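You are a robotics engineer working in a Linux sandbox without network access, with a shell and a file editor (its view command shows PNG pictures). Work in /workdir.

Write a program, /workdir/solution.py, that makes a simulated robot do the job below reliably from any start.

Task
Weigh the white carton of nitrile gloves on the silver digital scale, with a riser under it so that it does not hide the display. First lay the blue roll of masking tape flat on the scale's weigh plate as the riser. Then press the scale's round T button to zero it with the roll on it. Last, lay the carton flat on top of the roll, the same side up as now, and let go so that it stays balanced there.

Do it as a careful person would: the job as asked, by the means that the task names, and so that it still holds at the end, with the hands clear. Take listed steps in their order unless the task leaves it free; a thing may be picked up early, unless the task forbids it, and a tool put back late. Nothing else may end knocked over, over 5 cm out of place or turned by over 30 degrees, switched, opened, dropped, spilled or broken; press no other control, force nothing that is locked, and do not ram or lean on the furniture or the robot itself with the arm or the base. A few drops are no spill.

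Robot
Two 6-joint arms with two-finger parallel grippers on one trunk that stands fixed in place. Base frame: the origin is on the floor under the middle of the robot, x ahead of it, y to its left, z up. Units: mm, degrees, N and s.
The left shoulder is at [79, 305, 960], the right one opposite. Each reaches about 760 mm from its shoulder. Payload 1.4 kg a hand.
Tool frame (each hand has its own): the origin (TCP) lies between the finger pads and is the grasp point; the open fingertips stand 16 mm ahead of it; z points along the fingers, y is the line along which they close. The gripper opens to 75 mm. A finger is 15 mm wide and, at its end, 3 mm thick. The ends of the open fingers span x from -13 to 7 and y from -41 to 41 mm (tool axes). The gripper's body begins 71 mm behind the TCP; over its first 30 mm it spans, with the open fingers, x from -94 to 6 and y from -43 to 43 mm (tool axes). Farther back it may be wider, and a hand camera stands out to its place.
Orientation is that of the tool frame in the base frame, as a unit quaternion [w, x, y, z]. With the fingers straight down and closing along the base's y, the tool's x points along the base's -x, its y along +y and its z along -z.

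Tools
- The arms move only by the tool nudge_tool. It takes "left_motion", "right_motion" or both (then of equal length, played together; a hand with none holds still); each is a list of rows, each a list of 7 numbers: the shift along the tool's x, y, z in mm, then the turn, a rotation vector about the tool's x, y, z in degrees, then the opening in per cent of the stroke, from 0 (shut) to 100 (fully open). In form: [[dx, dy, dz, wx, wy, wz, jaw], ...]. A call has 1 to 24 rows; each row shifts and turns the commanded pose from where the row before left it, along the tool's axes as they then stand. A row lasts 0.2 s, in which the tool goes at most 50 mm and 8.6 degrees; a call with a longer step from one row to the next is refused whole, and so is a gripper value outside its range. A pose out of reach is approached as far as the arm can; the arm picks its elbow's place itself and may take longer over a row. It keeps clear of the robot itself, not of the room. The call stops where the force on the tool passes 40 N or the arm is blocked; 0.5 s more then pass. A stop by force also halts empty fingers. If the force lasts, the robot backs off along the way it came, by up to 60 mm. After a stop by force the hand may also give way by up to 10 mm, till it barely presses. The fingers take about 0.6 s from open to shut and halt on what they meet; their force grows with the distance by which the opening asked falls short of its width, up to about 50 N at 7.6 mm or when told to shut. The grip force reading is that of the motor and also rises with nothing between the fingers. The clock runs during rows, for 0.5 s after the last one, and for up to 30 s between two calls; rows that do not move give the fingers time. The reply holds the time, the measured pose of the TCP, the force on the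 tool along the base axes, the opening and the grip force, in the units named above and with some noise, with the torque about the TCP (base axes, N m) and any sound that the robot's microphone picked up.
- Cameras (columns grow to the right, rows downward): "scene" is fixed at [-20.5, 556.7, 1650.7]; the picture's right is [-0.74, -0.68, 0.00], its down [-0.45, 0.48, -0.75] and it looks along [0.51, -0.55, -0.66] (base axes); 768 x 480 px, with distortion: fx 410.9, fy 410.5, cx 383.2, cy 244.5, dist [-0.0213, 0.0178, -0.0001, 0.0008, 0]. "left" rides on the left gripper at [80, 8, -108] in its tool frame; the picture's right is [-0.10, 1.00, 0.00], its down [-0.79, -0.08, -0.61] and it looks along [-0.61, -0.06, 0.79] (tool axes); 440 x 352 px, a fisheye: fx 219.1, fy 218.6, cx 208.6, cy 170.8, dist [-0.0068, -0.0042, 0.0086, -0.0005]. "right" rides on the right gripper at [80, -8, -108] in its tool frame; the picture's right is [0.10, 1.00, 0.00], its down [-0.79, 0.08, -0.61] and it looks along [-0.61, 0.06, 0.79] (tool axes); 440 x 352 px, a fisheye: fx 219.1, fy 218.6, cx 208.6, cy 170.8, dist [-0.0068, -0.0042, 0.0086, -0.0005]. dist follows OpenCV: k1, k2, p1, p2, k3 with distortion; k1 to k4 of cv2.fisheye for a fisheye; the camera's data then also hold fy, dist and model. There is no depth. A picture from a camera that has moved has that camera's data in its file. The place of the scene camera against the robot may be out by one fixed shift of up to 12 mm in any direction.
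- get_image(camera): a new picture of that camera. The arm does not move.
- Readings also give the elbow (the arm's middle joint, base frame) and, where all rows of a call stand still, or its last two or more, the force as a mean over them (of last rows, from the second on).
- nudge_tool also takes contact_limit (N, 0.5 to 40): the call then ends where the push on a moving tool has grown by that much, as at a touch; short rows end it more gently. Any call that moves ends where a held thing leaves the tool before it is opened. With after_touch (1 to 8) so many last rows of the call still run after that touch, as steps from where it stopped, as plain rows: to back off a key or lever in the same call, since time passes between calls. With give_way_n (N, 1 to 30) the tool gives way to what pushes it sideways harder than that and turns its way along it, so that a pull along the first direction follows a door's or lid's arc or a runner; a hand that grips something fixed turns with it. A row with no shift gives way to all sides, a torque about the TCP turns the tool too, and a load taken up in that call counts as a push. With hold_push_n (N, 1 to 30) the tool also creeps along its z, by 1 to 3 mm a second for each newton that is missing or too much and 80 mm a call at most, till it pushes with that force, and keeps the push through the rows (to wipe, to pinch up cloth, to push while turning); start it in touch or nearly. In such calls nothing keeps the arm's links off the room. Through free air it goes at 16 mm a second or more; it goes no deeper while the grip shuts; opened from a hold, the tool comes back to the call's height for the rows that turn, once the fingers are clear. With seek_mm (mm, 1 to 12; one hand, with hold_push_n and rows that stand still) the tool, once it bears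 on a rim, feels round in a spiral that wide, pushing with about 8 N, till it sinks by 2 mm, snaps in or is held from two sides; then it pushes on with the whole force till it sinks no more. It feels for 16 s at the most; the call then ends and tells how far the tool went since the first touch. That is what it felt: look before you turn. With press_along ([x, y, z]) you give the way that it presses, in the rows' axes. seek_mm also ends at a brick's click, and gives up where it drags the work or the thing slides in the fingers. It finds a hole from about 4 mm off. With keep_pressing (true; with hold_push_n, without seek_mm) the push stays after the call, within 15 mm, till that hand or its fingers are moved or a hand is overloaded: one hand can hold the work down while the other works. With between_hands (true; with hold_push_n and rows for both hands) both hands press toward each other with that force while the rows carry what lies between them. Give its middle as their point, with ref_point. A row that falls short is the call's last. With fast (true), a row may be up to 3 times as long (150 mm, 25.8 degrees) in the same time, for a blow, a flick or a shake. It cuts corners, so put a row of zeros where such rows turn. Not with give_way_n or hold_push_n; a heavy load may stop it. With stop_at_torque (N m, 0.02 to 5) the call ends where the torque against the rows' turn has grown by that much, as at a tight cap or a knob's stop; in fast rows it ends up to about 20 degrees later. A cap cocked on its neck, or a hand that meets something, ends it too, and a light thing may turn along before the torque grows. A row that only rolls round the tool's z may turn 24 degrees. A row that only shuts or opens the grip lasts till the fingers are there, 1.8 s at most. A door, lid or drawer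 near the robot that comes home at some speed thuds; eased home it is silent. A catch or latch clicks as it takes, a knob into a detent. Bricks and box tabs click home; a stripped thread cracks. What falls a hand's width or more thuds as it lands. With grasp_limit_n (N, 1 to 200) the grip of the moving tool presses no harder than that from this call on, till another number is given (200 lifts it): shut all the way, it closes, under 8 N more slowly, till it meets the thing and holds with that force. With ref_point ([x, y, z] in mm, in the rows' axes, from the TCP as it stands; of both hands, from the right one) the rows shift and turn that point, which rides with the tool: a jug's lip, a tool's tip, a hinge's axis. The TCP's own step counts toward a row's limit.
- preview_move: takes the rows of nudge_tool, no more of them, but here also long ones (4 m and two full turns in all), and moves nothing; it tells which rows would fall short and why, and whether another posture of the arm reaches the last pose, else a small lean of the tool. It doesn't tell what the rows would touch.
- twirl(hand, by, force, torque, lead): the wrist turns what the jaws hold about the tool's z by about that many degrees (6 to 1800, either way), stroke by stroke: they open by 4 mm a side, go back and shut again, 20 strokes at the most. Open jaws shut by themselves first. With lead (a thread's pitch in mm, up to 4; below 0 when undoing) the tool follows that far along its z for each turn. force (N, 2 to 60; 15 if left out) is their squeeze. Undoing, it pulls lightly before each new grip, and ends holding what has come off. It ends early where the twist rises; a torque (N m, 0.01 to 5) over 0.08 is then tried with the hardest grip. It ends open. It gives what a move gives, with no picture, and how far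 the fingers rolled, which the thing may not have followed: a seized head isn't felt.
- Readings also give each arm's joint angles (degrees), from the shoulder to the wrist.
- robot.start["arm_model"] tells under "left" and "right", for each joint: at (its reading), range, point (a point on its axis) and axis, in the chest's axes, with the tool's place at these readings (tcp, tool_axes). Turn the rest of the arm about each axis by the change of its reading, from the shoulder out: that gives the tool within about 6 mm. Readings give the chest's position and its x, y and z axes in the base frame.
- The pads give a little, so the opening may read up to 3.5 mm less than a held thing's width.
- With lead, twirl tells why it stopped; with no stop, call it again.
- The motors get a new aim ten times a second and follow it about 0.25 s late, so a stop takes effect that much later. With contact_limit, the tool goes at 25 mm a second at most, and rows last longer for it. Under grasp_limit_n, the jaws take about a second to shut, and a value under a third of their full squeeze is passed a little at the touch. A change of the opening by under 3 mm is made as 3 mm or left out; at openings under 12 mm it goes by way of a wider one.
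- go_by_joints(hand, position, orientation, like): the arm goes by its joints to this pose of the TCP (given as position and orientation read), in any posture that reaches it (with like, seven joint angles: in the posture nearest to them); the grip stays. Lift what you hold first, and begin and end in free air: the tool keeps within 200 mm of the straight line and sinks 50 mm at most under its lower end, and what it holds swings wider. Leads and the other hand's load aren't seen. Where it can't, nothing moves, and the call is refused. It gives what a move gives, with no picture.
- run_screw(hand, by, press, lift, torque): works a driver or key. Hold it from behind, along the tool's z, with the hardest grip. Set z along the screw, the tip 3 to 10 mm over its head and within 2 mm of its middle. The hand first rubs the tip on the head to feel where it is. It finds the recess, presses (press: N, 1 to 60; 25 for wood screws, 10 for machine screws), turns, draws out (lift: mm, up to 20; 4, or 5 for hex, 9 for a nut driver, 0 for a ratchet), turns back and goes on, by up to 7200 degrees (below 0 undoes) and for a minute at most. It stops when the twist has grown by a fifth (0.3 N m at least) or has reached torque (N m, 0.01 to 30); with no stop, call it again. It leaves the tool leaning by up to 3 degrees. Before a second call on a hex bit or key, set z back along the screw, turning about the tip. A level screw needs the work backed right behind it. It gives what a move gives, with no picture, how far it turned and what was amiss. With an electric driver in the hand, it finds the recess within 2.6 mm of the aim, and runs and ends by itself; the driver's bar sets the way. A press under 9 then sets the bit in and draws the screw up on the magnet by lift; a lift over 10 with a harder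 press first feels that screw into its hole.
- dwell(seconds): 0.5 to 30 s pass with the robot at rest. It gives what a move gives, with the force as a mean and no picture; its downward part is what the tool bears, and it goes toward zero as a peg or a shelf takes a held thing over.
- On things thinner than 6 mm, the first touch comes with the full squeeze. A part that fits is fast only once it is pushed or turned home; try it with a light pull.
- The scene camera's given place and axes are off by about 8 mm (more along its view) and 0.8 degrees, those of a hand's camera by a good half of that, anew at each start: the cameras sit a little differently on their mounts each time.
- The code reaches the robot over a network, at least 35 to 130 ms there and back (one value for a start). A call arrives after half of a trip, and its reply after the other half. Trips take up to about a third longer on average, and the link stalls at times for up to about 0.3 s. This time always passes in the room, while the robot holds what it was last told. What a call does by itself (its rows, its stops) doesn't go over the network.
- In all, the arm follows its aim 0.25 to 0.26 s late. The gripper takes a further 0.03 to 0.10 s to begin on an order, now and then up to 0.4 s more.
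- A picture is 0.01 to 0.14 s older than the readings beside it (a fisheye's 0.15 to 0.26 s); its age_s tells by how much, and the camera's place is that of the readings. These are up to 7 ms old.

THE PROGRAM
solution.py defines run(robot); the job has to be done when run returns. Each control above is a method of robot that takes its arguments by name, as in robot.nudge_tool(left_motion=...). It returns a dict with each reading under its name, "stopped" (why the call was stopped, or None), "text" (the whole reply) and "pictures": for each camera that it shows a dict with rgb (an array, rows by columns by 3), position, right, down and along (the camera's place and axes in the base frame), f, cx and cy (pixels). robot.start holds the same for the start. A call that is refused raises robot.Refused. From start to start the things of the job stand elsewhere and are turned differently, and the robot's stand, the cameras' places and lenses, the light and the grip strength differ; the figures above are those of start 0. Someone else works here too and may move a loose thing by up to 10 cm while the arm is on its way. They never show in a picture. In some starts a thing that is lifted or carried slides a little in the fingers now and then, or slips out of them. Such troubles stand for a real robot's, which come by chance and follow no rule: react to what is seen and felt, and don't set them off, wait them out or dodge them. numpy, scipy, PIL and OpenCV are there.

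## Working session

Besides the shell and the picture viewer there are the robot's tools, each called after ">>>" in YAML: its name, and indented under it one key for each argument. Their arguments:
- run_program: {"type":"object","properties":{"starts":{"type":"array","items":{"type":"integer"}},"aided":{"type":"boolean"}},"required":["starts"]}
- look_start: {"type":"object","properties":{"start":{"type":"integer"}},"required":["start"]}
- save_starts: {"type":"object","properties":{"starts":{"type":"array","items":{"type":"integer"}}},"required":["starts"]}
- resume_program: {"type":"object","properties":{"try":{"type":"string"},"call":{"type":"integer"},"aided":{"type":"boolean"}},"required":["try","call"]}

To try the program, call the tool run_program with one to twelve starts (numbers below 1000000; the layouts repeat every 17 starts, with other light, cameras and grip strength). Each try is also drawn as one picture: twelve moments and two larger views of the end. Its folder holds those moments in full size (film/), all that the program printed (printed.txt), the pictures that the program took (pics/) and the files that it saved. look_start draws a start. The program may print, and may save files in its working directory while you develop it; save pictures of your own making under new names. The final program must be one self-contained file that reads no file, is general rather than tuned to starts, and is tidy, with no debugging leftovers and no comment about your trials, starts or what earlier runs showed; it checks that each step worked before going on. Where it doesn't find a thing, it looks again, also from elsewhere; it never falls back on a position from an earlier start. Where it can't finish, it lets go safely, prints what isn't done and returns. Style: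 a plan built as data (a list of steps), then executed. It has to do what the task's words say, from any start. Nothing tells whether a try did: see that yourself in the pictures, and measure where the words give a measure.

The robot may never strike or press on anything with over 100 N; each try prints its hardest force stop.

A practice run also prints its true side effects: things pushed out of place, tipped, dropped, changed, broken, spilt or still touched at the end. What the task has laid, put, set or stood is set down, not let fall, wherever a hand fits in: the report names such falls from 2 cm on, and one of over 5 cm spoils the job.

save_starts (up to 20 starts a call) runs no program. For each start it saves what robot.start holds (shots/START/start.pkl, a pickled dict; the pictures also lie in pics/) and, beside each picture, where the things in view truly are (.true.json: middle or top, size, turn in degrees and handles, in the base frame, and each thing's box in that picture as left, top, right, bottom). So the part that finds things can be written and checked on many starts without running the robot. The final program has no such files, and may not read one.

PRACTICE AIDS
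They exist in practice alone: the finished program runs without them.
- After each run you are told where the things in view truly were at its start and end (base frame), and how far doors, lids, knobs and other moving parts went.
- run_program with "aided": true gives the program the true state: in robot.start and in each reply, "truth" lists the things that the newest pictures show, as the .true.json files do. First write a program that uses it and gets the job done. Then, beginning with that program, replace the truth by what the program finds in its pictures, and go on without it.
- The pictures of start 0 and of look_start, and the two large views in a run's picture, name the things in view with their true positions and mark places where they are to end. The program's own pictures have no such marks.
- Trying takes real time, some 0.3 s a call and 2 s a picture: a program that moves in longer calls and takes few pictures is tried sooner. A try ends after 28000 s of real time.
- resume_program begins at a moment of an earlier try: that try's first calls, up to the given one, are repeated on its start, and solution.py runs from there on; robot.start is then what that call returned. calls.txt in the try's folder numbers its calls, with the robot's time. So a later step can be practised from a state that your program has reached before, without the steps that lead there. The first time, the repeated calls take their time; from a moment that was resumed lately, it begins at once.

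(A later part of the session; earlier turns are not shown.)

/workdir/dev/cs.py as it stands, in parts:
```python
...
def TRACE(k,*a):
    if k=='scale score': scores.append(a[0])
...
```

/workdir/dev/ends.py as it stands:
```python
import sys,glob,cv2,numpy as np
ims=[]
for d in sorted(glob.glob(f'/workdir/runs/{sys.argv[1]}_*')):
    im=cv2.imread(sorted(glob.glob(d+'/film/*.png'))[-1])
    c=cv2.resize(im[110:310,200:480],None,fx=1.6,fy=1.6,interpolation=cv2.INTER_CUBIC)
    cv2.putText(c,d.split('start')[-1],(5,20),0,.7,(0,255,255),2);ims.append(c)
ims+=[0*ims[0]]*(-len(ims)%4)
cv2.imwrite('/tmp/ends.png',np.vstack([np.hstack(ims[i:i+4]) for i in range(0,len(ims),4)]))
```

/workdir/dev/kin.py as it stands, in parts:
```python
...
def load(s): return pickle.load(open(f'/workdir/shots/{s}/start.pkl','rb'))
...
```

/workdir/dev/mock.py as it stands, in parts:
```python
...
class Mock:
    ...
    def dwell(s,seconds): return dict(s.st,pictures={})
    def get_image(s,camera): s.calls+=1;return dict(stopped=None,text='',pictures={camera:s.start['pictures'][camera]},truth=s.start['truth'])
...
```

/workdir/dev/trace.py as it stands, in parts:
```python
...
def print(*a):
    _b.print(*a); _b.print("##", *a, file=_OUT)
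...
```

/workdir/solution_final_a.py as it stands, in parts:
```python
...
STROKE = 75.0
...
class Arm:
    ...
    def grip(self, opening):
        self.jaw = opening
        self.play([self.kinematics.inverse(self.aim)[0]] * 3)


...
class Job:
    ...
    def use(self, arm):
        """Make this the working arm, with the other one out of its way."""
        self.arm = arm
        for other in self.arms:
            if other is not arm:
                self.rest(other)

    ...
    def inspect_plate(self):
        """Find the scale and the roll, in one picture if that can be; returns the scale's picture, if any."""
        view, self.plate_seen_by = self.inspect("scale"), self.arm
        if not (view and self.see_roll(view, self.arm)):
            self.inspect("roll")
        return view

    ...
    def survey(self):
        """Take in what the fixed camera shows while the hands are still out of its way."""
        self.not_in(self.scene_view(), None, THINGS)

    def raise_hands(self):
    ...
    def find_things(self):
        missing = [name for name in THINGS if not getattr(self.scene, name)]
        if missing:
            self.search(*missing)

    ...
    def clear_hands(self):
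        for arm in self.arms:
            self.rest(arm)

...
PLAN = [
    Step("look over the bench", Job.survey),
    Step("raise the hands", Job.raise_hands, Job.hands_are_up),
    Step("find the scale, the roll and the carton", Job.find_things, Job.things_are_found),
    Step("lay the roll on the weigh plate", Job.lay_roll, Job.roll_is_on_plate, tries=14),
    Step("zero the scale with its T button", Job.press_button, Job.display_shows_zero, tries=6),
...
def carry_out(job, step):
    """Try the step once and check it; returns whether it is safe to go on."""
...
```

View /tmp/d.png

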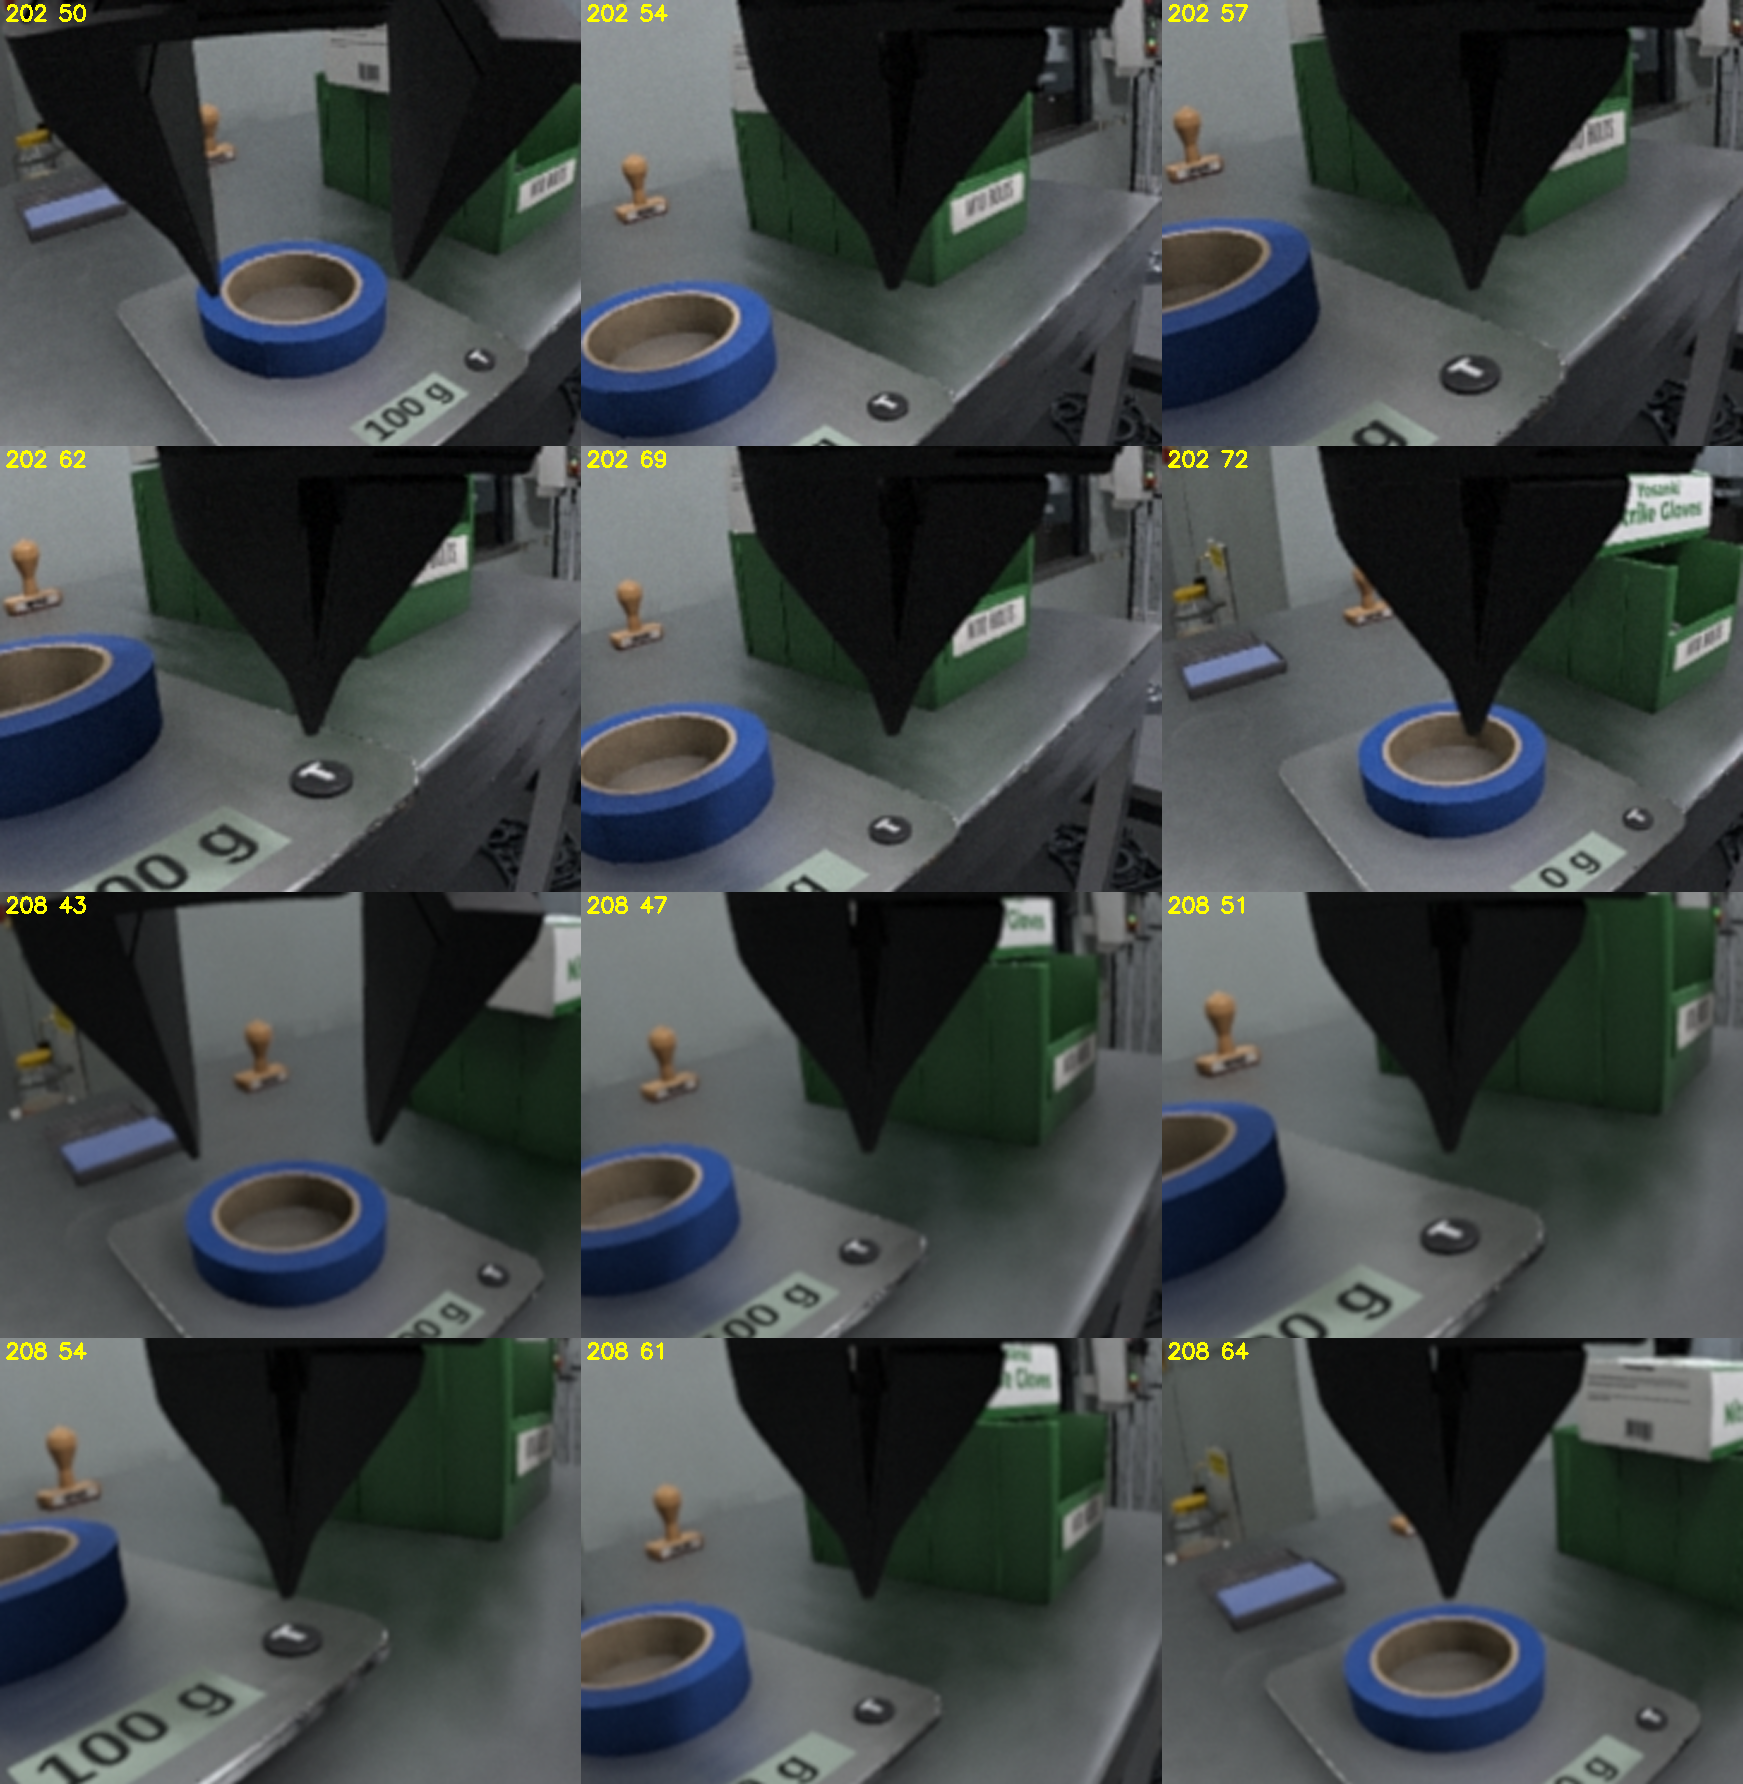

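```bash
cd /workdir/runs; python3 - <<'E'
import cv2,numpy as np,glob
r=[]
for s,ids in ((208,(61,64,121)),(202,(72,120,131)),(200,())):
    if not ids:
        fs=sorted(glob.glob(f'032_start{s}/pics/*_left.png'));fs=[f for f in fs if 55<int(f.split('/')[-1][:3])<72][-2:]+fs[-1:]
    else: fs=[f'032_start{s}/pics/{i:03d}_left.png' for i in ids]
    row=[]
    for f in fs:
        im=cv2.imread(f)[::-1,::-1]
        c=cv2.resize(im,None,fx=1.45,fy=1.45,interpolation=cv2.INTER_CUBIC)
        cv2.putText(c,f'{s} '+f.split('/')[-1],(5,20),0,.7,(0,255,255),2);row.append(c)
    r.append(np.hstack(row))
cv2.imwrite('/tmp/d.png',np.vstack(r))
E
cd ../dev; python3 ends.py 031
```

```text
(no output)
```

View /tmp/d.png

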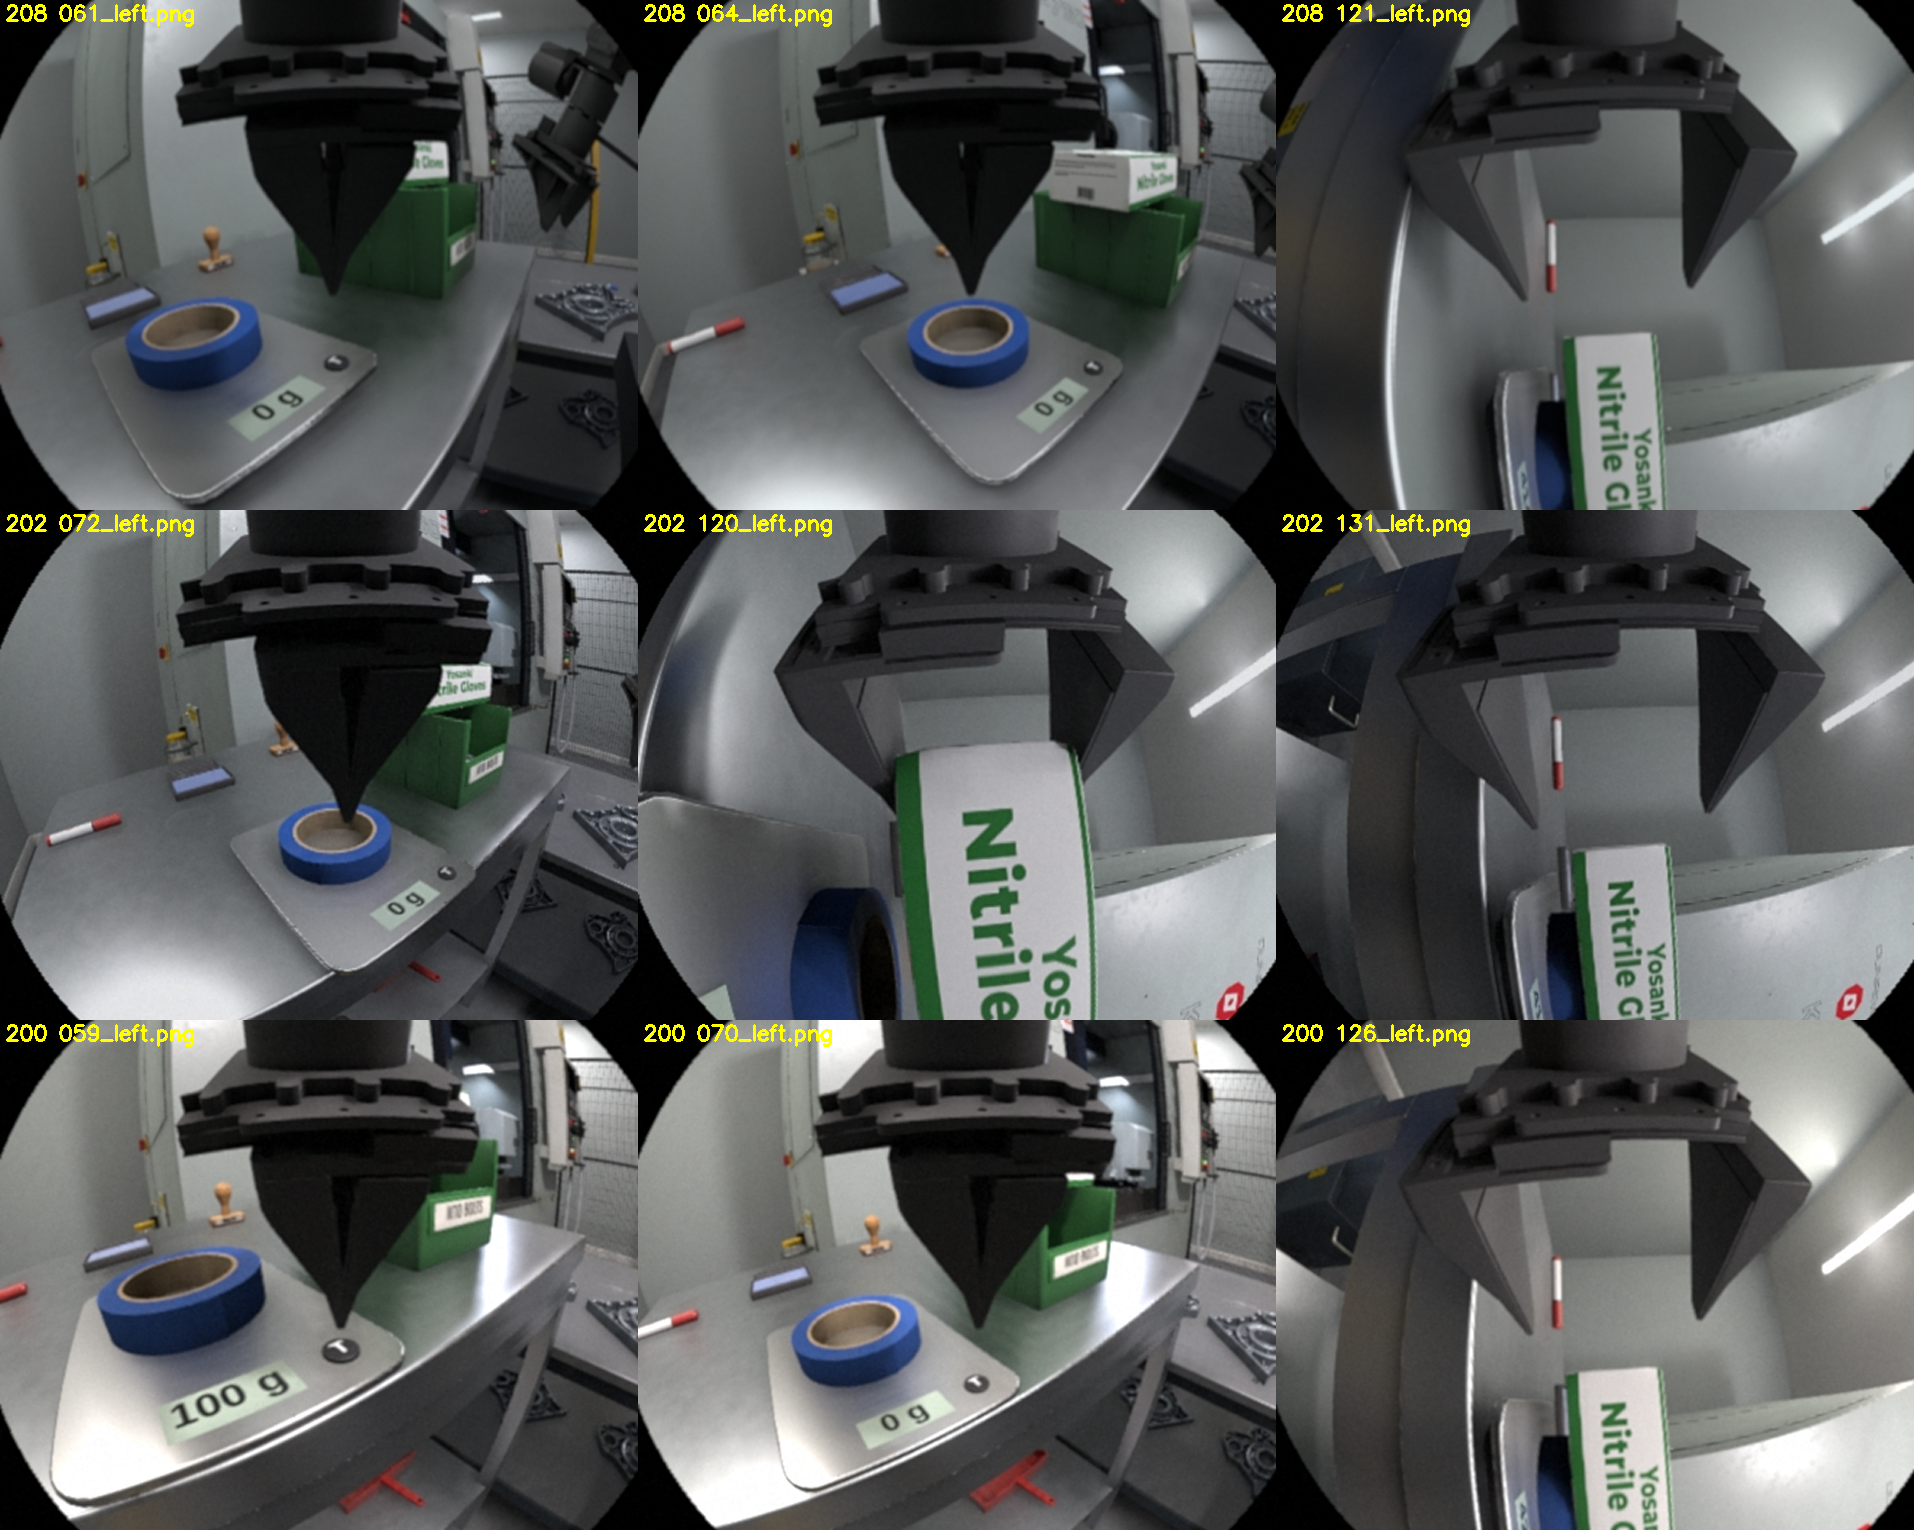

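View /tmp/ends.png

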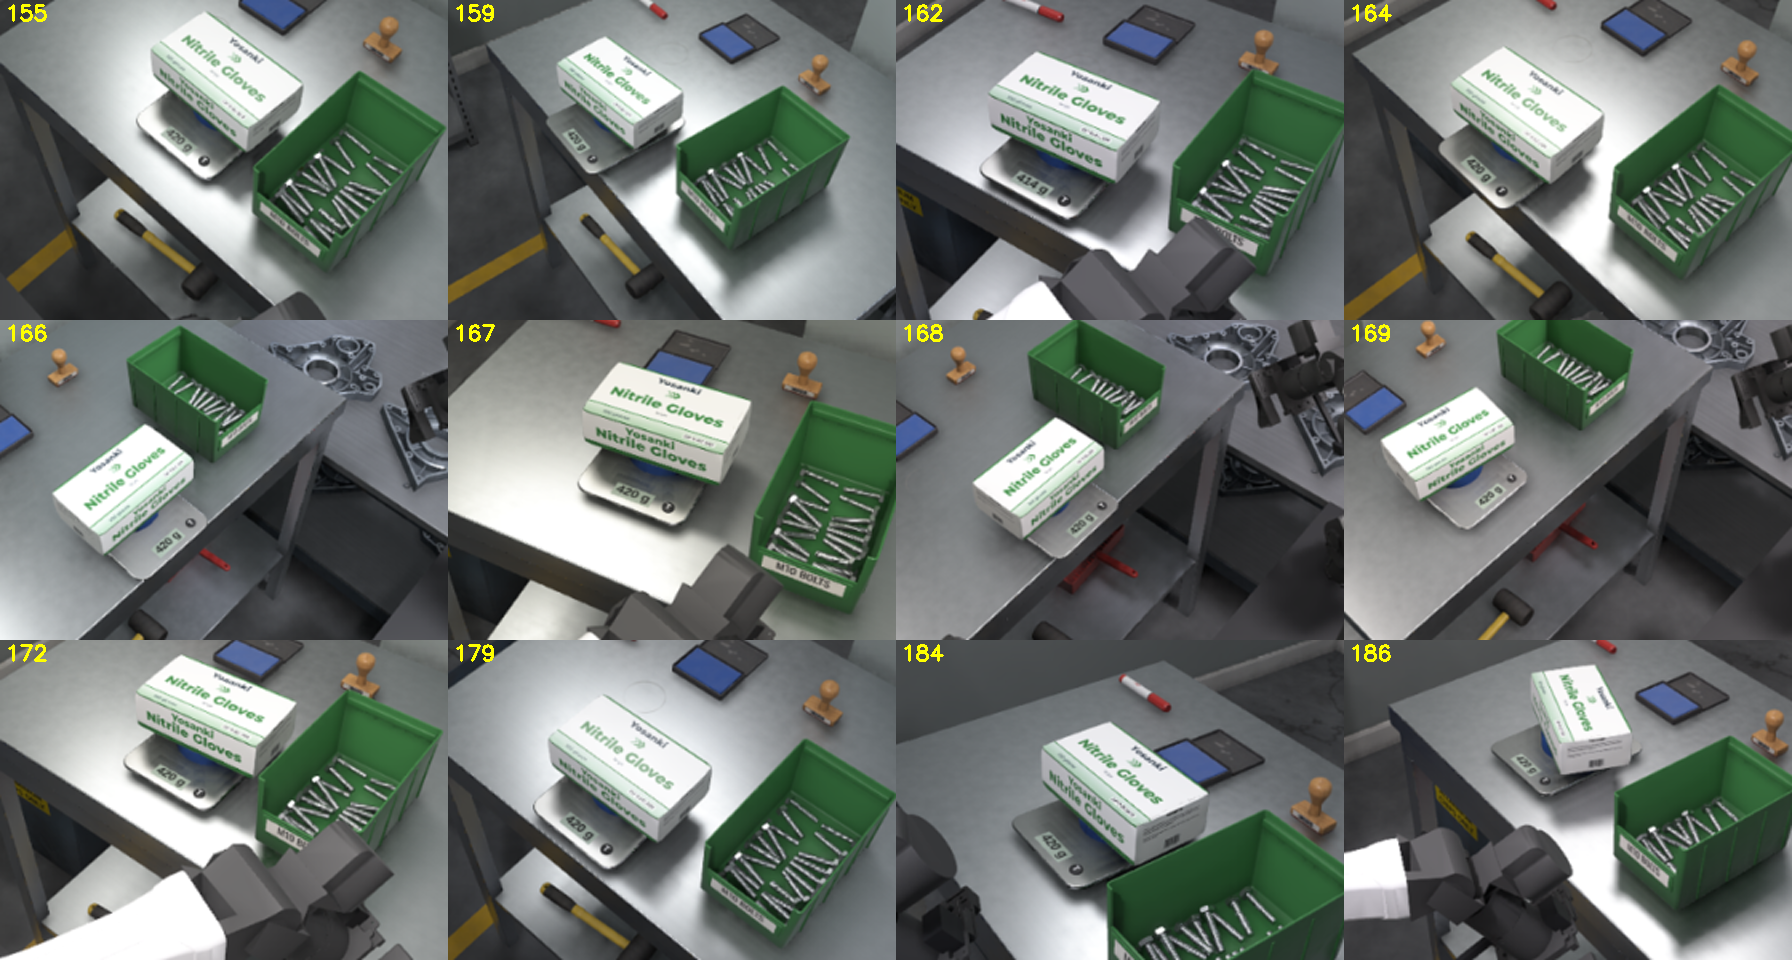

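```bash
cd /workdir; python3 -c "
import json,glob
f=sorted(glob.glob('shots/0/pics/*scene*.true.json'))[0]
d=json.load(open(f))
d=d if isinstance(d,list) else d.get('things',d)
for t in d:
    if 'bolt' not in json.dumps(t): print(json.dumps(t)[:400])
"; tail -3 runs/032_start202/calls.txt; cat > solution.py <<'E'
def run(robot):
    for i in range(12):
        r = robot.dwell(seconds=0.7 + 0.37 * i)
    print(r["text"][:300])
E
```

```text
{"name": "masking tape", "centre": [620.0, 244.0, 952.0], "size": [112.0, 112.0, 25.0], "yaw": 101.0, "tilt": 0, "foot_top_z": [940.0, 965.0], "box": [247, 264, 298, 307]}
{"name": "digital scale pan", "top": [588.0, 70.0, 958.0], "size": [146.0, 140.0], "yaw": -90.0}
{"name": "digital scale tare button", "centre": [484.0, 15.0, 959.0], "handles": [[484.0, 15.0, 961.0]], "moves": "slides", "axis": [0.0, 0.0, -1.0], "now": -0.0, "shut_open": [0.0, 2.0], "box": [378, 256, 386, 262]}
{"name": "box of nitrile gloves", "centre": [590.0, -220.0, 1098.0], "size": [215.0, 122.0, 66.0], "yaw": -90.0, "tilt": 0, "foot_top_z": [1065.0, 1131.0], "box": [368, 128, 453, 193]}
{"name": "parts bin", "centre": [590.0, -220.0, 1002.0], "size": [150.0, 235.0, 125.0], "yaw": -90.0, "tilt": 0, "foot_top_z": [940.0, 1065.0], "handles": [[476.0, -220.0, 1005.0]], "box": [362, 162, 462, 234]}
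{"name": "raw timing cover", "centre": [228.0, -734.0, 735.0], "size": [358.0, 325.0, 30.0], "yaw": -93.0, "tilt": 0, "foot_top_z": [720.0, 750.0], "box": [537, 205, 632, 263]}
{"name": "digital scale", "centre": [570.0, 70.0, 949.0], "size": [170.0, 220.0, 18.0], "yaw": -90.0, "tilt": 0, "foot_top_z": [940.0, 958.0], "box": [291, 223, 394, 295]}
110 151.6 s nudge_tool
111 154.5 s nudge_tool
112 158.1 s nudge_tool
```

>>> resume_program:
  try: "032_start202"
  call: 112

```text
start 202: the program ran to its end; ended at 197 s after 12 calls; force stops 0; side effects: none; picture: runs/033_start202/film.png
truly, at the start (base frame, mm): masking tape middle [506.0, 216.0, 952.0], turned -128.0 degrees; digital scale pan top [551.0, -10.0, 958.0], turned -90.0 degrees; digital scale tare button middle [447.0, -65.0, 959.0], slid to -0.0 (shut 0.0, open 2.0); box of nitrile gloves middle [640.0, -270.0, 1098.0], turned -90.0 degrees; bolt middle [552.0, -303.0, 953.0], turned 75.0 degrees; bolt middle [547.0, -238.0, 953.0], turned -109.0 degrees; bolt middle [566.0, -303.0, 958.0], turned 82.0 degrees; bolt middle [566.0, -241.0, 960.0], turned -96.0 degrees; bolt middle [579.0, -303.0, 953.0], turned 95.0 degrees; bolt middle [578.0, -237.0, 953.0], turned -94.0 degrees; bolt middle [587.0, -299.0, 961.0], turned 78.0 degrees; bolt middle [588.0, -238.0, 960.0], turned -97.0 degrees; bolt middle [612.0, -302.0, 953.0], turned 66.0 degrees; bolt middle [610.0, -237.0, 953.0], turned -70.0 degrees; bolt middle [622.0, -305.0, 958.0], turned 86.0 degrees; bolt middle [625.0, -236.0, 956.0], turned -89.0 degrees
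truly, at the end (base frame, mm): masking tape middle [550.0, -14.0, 970.0], turned -140.0 degrees; digital scale pan top [551.0, -10.0, 958.0], turned -90.0 degrees; digital scale tare button middle [447.0, -65.0, 959.0], slid to -0.0 (shut 0.0, open 2.0); box of nitrile gloves middle [548.0, -10.0, 1016.0], turned -89.0 degrees; bolt middle [552.0, -303.0, 953.0], turned 75.0 degrees; bolt middle [566.0, -303.0, 958.0], turned 82.0 degrees; bolt middle [579.0, -303.0, 953.0], turned 95.0 degrees; bolt middle [547.0, -238.0, 953.0], turned -109.0 degrees; bolt middle [587.0, -299.0, 961.0], turned 78.0 degrees; bolt middle [565.0, -241.0, 959.0], turned -96.0 degrees; bolt middle [612.0, -302.0, 953.0], turned 66.0 degrees; bolt middle [578.0, -237.0, 953.0], turned -94.0 degrees; bolt middle [588.0, -238.0, 960.0], turned -97.0 degrees; bolt middle [622.0, -305.0, 958.0], turned 86.0 degrees; bolt middle [610.0, -237.0, 953.0], turned -70.0 degrees; bolt middle [642.0, -303.0, 953.0], turned 86.0 degrees
truly, parts that move: digital scale tare button slides from 0 (shut) to 2 (open) mm: -0 at the start, -0 to 1.6 on the way, -0 at the end
t: 197.3
left_position: [292.3, 383.2, 1019.5]
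left_orientation: [0.274, -0.19, 0.942, 0.023]
left_contact_force: [0.1, -0.6, 0.8]
left_mean force: [0.19, -0.56, 0.51]
left_wrist_torque: [-0.02, 0.05, 0.04]
left_gripper_width: 75.1
left_finger_force: 0.0
left_joint angles: [-22.1, -24.8, 0.0, 117.8,
```

```bash
cd /workdir; cp solution_final_a.py solution.py; cat > dev/mom.py <<'E'
import sys,glob,cv2,numpy as np
x,y=int(sys.argv[2]),int(sys.argv[3]);ims=[]
for f in sorted(glob.glob(f'/workdir/runs/{sys.argv[1]}/film/*.png')):
    c=cv2.resize(cv2.imread(f)[y-30:y+30,x-35:x+35],None,fx=3.5,fy=3.5,interpolation=cv2.INTER_CUBIC)
    cv2.putText(c,f.split('/')[-1][3:-4],(5,20),0,.7,(0,255,255),2);ims.append(c)
ims+=[0*ims[0]]*(-len(ims)%6)
cv2.imwrite('/tmp/d.png',np.vstack([np.hstack(ims[i:i+6]) for i in range(0,len(ims),6)]))
E
python3 dev/mom.py 033_start202 278 220
```

```text
(no output)
```

View /tmp/d.png

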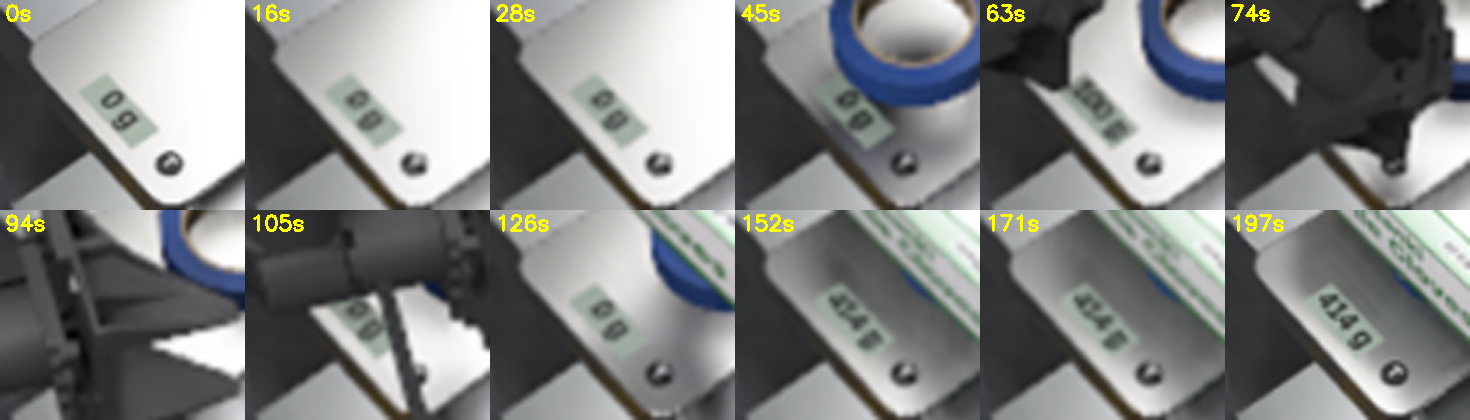

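```bash
cd /workdir/dev; cat > resume_rig.py <<'E'


import pickle as _pk
def run(robot):
    start = dict(_pk.load(open("/workdir/shots/202/start.pkl", "rb")))
    robot.dwell(seconds=WAIT)
    pictures = {}
    for camera in ("left", "right", "scene"):
        reply = robot.get_image(camera=camera)
        pictures.update({camera: reply["pictures"][camera]})
    start.update(robot.dwell(seconds=0.5)); start["pictures"] = pictures
    robot.start = start
    job = Job(robot)
    for arm in job.arms: arm.grip(STROKE)
    job.raise_hands(); job.clear_hands(); job.survey(); job.find_things()
    job.use(job.arms[0]); job.inspect_plate()
    for step in PLAN[FROM:]:
        print(step.what, carry_out(job, step), step.act in job.done)
E
cat > rig.sh <<'E'
#!/bin/bash
cd /workdir/dev; (cat p[0-8]_*.py | grep -v 'TRACE('; echo "FROM=$1; WAIT=$2"; cat resume_rig.py) > ../solution.py; python3 -m py_compile ../solution.py
E
chmod +x rig.sh; ./rig.sh 5 1.0; sed -n '44,60p' ../runs/032_start202/calls.txt | tr '\n' ';'
```

```text
44 65.2 s nudge_tool;45 66.1 s nudge_tool;46 66.1 s get_image;47 67.6 s nudge_tool;48 68.5 s nudge_tool;49 69.5 s nudge_tool;50 69.5 s get_image;51 71.2 s nudge_tool;52 73.8 s nudge_tool;53 74.7 s nudge_tool;54 76.5 s nudge_tool;55 78.0 s nudge_tool;56 78.1 s get_image;57 80.6 s nudge_tool;58 80.7 s get_image;59 81.3 s get_image;60 84.7 s nudge_tool;
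```

>>> save_starts:
  starts: [202]

```text
shots/202: start.pkl, pics/000_scene.true.json, pics/000_right.true.json, pics/000_left.true.json
```

>>> resume_program:
  try: "032_start202"
  call: 59

```text
start 202: the program ran to its end; ended at 181 s after 70 calls; force stops 0; side effects: none; picture: runs/035_start202/film.png
truly, at the start (base frame, mm): masking tape middle [506.0, 216.0, 952.0], turned -128.0 degrees; digital scale pan top [551.0, -10.0, 958.0], turned -90.0 degrees; digital scale tare button middle [447.0, -65.0, 959.0], slid to -0.0 (shut 0.0, open 2.0); box of nitrile gloves middle [640.0, -270.0, 1098.0], turned -90.0 degrees; bolt middle [552.0, -303.0, 953.0], turned 75.0 degrees; bolt middle [547.0, -238.0, 953.0], turned -109.0 degrees; bolt middle [566.0, -303.0, 958.0], turned 82.0 degrees; bolt middle [566.0, -241.0, 960.0], turned -96.0 degrees; bolt middle [579.0, -303.0, 953.0], turned 95.0 degrees; bolt middle [578.0, -237.0, 953.0], turned -94.0 degrees; bolt middle [587.0, -299.0, 961.0], turned 78.0 degrees; bolt middle [588.0, -238.0, 960.0], turned -97.0 degrees; bolt middle [612.0, -302.0, 953.0], turned 66.0 degrees; bolt middle [610.0, -237.0, 953.0], turned -70.0 degrees; bolt middle [622.0, -305.0, 958.0], turned 86.0 degrees; bolt middle [625.0, -236.0, 956.0], turned -89.0 degrees
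truly, at the end (base frame, mm): masking tape middle [550.0, -14.0, 970.0], turned -140.0 degrees; digital scale pan top [551.0, -10.0, 958.0], turned -90.0 degrees; digital scale tare button middle [447.0, -65.0, 959.0], slid to -0.0 (shut 0.0, open 2.0); box of nitrile gloves middle [547.0, -11.0, 1016.0], turned -90.0 degrees; bolt middle [552.0, -303.0, 953.0], turned 75.0 degrees; bolt middle [566.0, -303.0, 958.0], turned 82.0 degrees; bolt middle [579.0, -303.0, 953.0], turned 95.0 degrees; bolt middle [547.0, -238.0, 953.0], turned -109.0 degrees; bolt middle [587.0, -299.0, 961.0], turned 78.0 degrees; bolt middle [565.0, -241.0, 959.0], turned -96.0 degrees; bolt middle [612.0, -302.0, 953.0], turned 66.0 degrees; bolt middle [578.0, -237.0, 953.0], turned -94.0 degrees; bolt middle [588.0, -238.0, 960.0], turned -97.0 degrees; bolt middle [622.0, -305.0, 958.0], turned 86.0 degrees; bolt middle [610.0, -237.0, 953.0], turned -70.0 degrees; bolt middle [642.0, -303.0, 953.0], turned 86.0 degrees
truly, parts that move: digital scale tare button slides from 0 (shut) to 2 (open) mm: -0 at the start, -0 to 1.6 on the way, -0 at the end
lay the carton on the roll True True
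take the hands clear True True
```

```bash
cd /workdir/dev; ./rig.sh 4 1.0
```

```text
(no output)
```

>>> resume_program:
  try: "032_start202"
  call: 59

```text
start 202: the program ran to its end; ended at 206 s after 94 calls; force stops 0; side effects: none; picture: runs/036_start202/film.png
truly, at the start (base frame, mm): masking tape middle [506.0, 216.0, 952.0], turned -128.0 degrees; digital scale pan top [551.0, -10.0, 958.0], turned -90.0 degrees; digital scale tare button middle [447.0, -65.0, 959.0], slid to -0.0 (shut 0.0, open 2.0); box of nitrile gloves middle [640.0, -270.0, 1098.0], turned -90.0 degrees; bolt middle [552.0, -303.0, 953.0], turned 75.0 degrees; bolt middle [547.0, -238.0, 953.0], turned -109.0 degrees; bolt middle [566.0, -303.0, 958.0], turned 82.0 degrees; bolt middle [566.0, -241.0, 960.0], turned -96.0 degrees; bolt middle [579.0, -303.0, 953.0], turned 95.0 degrees; bolt middle [578.0, -237.0, 953.0], turned -94.0 degrees; bolt middle [587.0, -299.0, 961.0], turned 78.0 degrees; bolt middle [588.0, -238.0, 960.0], turned -97.0 degrees; bolt middle [612.0, -302.0, 953.0], turned 66.0 degrees; bolt middle [610.0, -237.0, 953.0], turned -70.0 degrees; bolt middle [622.0, -305.0, 958.0], turned 86.0 degrees; bolt middle [625.0, -236.0, 956.0], turned -89.0 degrees
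truly, at the end (base frame, mm): masking tape middle [550.0, -14.0, 970.0], turned -140.0 degrees; digital scale pan top [551.0, -10.0, 958.0], turned -90.0 degrees; digital scale tare button middle [447.0, -65.0, 959.0], slid to -0.0 (shut 0.0, open 2.0); box of nitrile gloves middle [548.0, -11.0, 1016.0], turned -90.0 degrees; bolt middle [552.0, -303.0, 953.0], turned 75.0 degrees; bolt middle [566.0, -303.0, 958.0], turned 82.0 degrees; bolt middle [579.0, -303.0, 953.0], turned 95.0 degrees; bolt middle [547.0, -238.0, 953.0], turned -109.0 degrees; bolt middle [587.0, -299.0, 961.0], turned 78.0 degrees; bolt middle [565.0, -241.0, 959.0], turned -96.0 degrees; bolt middle [612.0, -302.0, 953.0], turned 66.0 degrees; bolt middle [578.0, -237.0, 953.0], turned -94.0 degrees; bolt middle [588.0, -238.0, 960.0], turned -97.0 degrees; bolt middle [622.0, -305.0, 958.0], turned 86.0 degrees; bolt middle [610.0, -237.0, 953.0], turned -70.0 degrees; bolt middle [642.0, -303.0, 953.0], turned 86.0 degrees
truly, parts that move: digital scale tare button slides from 0 (shut) to 2 (open) mm: -0 at the start, -0 to 2 on the way, -0 at the end
zero the scale with its T button True True
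lay the carton on the roll True True
take the hands clear True True
```

```bash
cd /workdir; cp solution_final_a.py solution.py; python3 dev/mom.py 034_start202 278 220; cp /tmp/d.png /tmp/d1.png; python3 dev/mom.py 035_start202 278 220; python3 -c "
import cv2,numpy as np
cv2.imwrite('/tmp/d.png',np.vstack([cv2.imread('/tmp/d1.png')[210:],cv2.imread('/tmp/d.png')[210:]]))"
```

```text
Traceback (most recent call last):
  File "/workdir/dev/mom.py", line 6, in <module>
    ims+=[0*ims[0]]*(-len(ims)%6)
            ~~~^^^
IndexError: list index out of range
```

View /tmp/d.png

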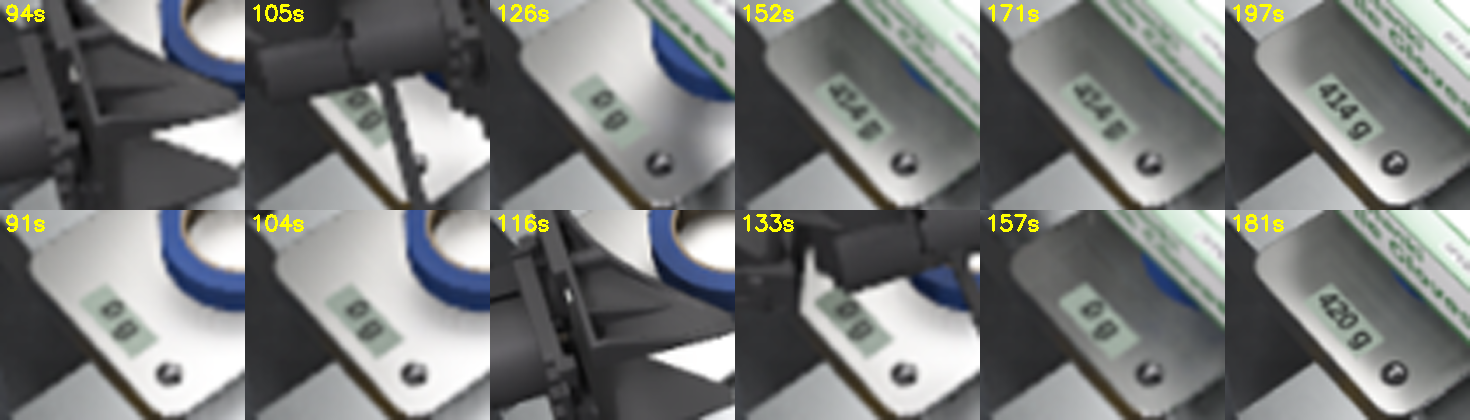

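```bash
cd /workdir/dev; cat > ends.py <<'E'
import sys,glob,cv2,numpy as np
ims=[]
for d in sorted(d for r in sys.argv[1:] for d in glob.glob(f'/workdir/runs/{r}_*')):
    im=cv2.imread(sorted(glob.glob(d+'/film/*.png'))[-1])
    c=cv2.resize(im[185:295,235:385],None,fx=2,fy=2,interpolation=cv2.INTER_CUBIC)
    cv2.putText(c,d.split('start')[-1],(5,20),0,.7,(0,255,255),2);ims.append(c)
ims+=[0*ims[0]]*(-len(ims)%6)
cv2.imwrite('/tmp/ends.png',np.vstack([np.hstack(ims[i:i+6]) for i in range(0,len(ims),6)]))
E
python3 ends.py 028 029 030 036
```

```text
(no output)
```

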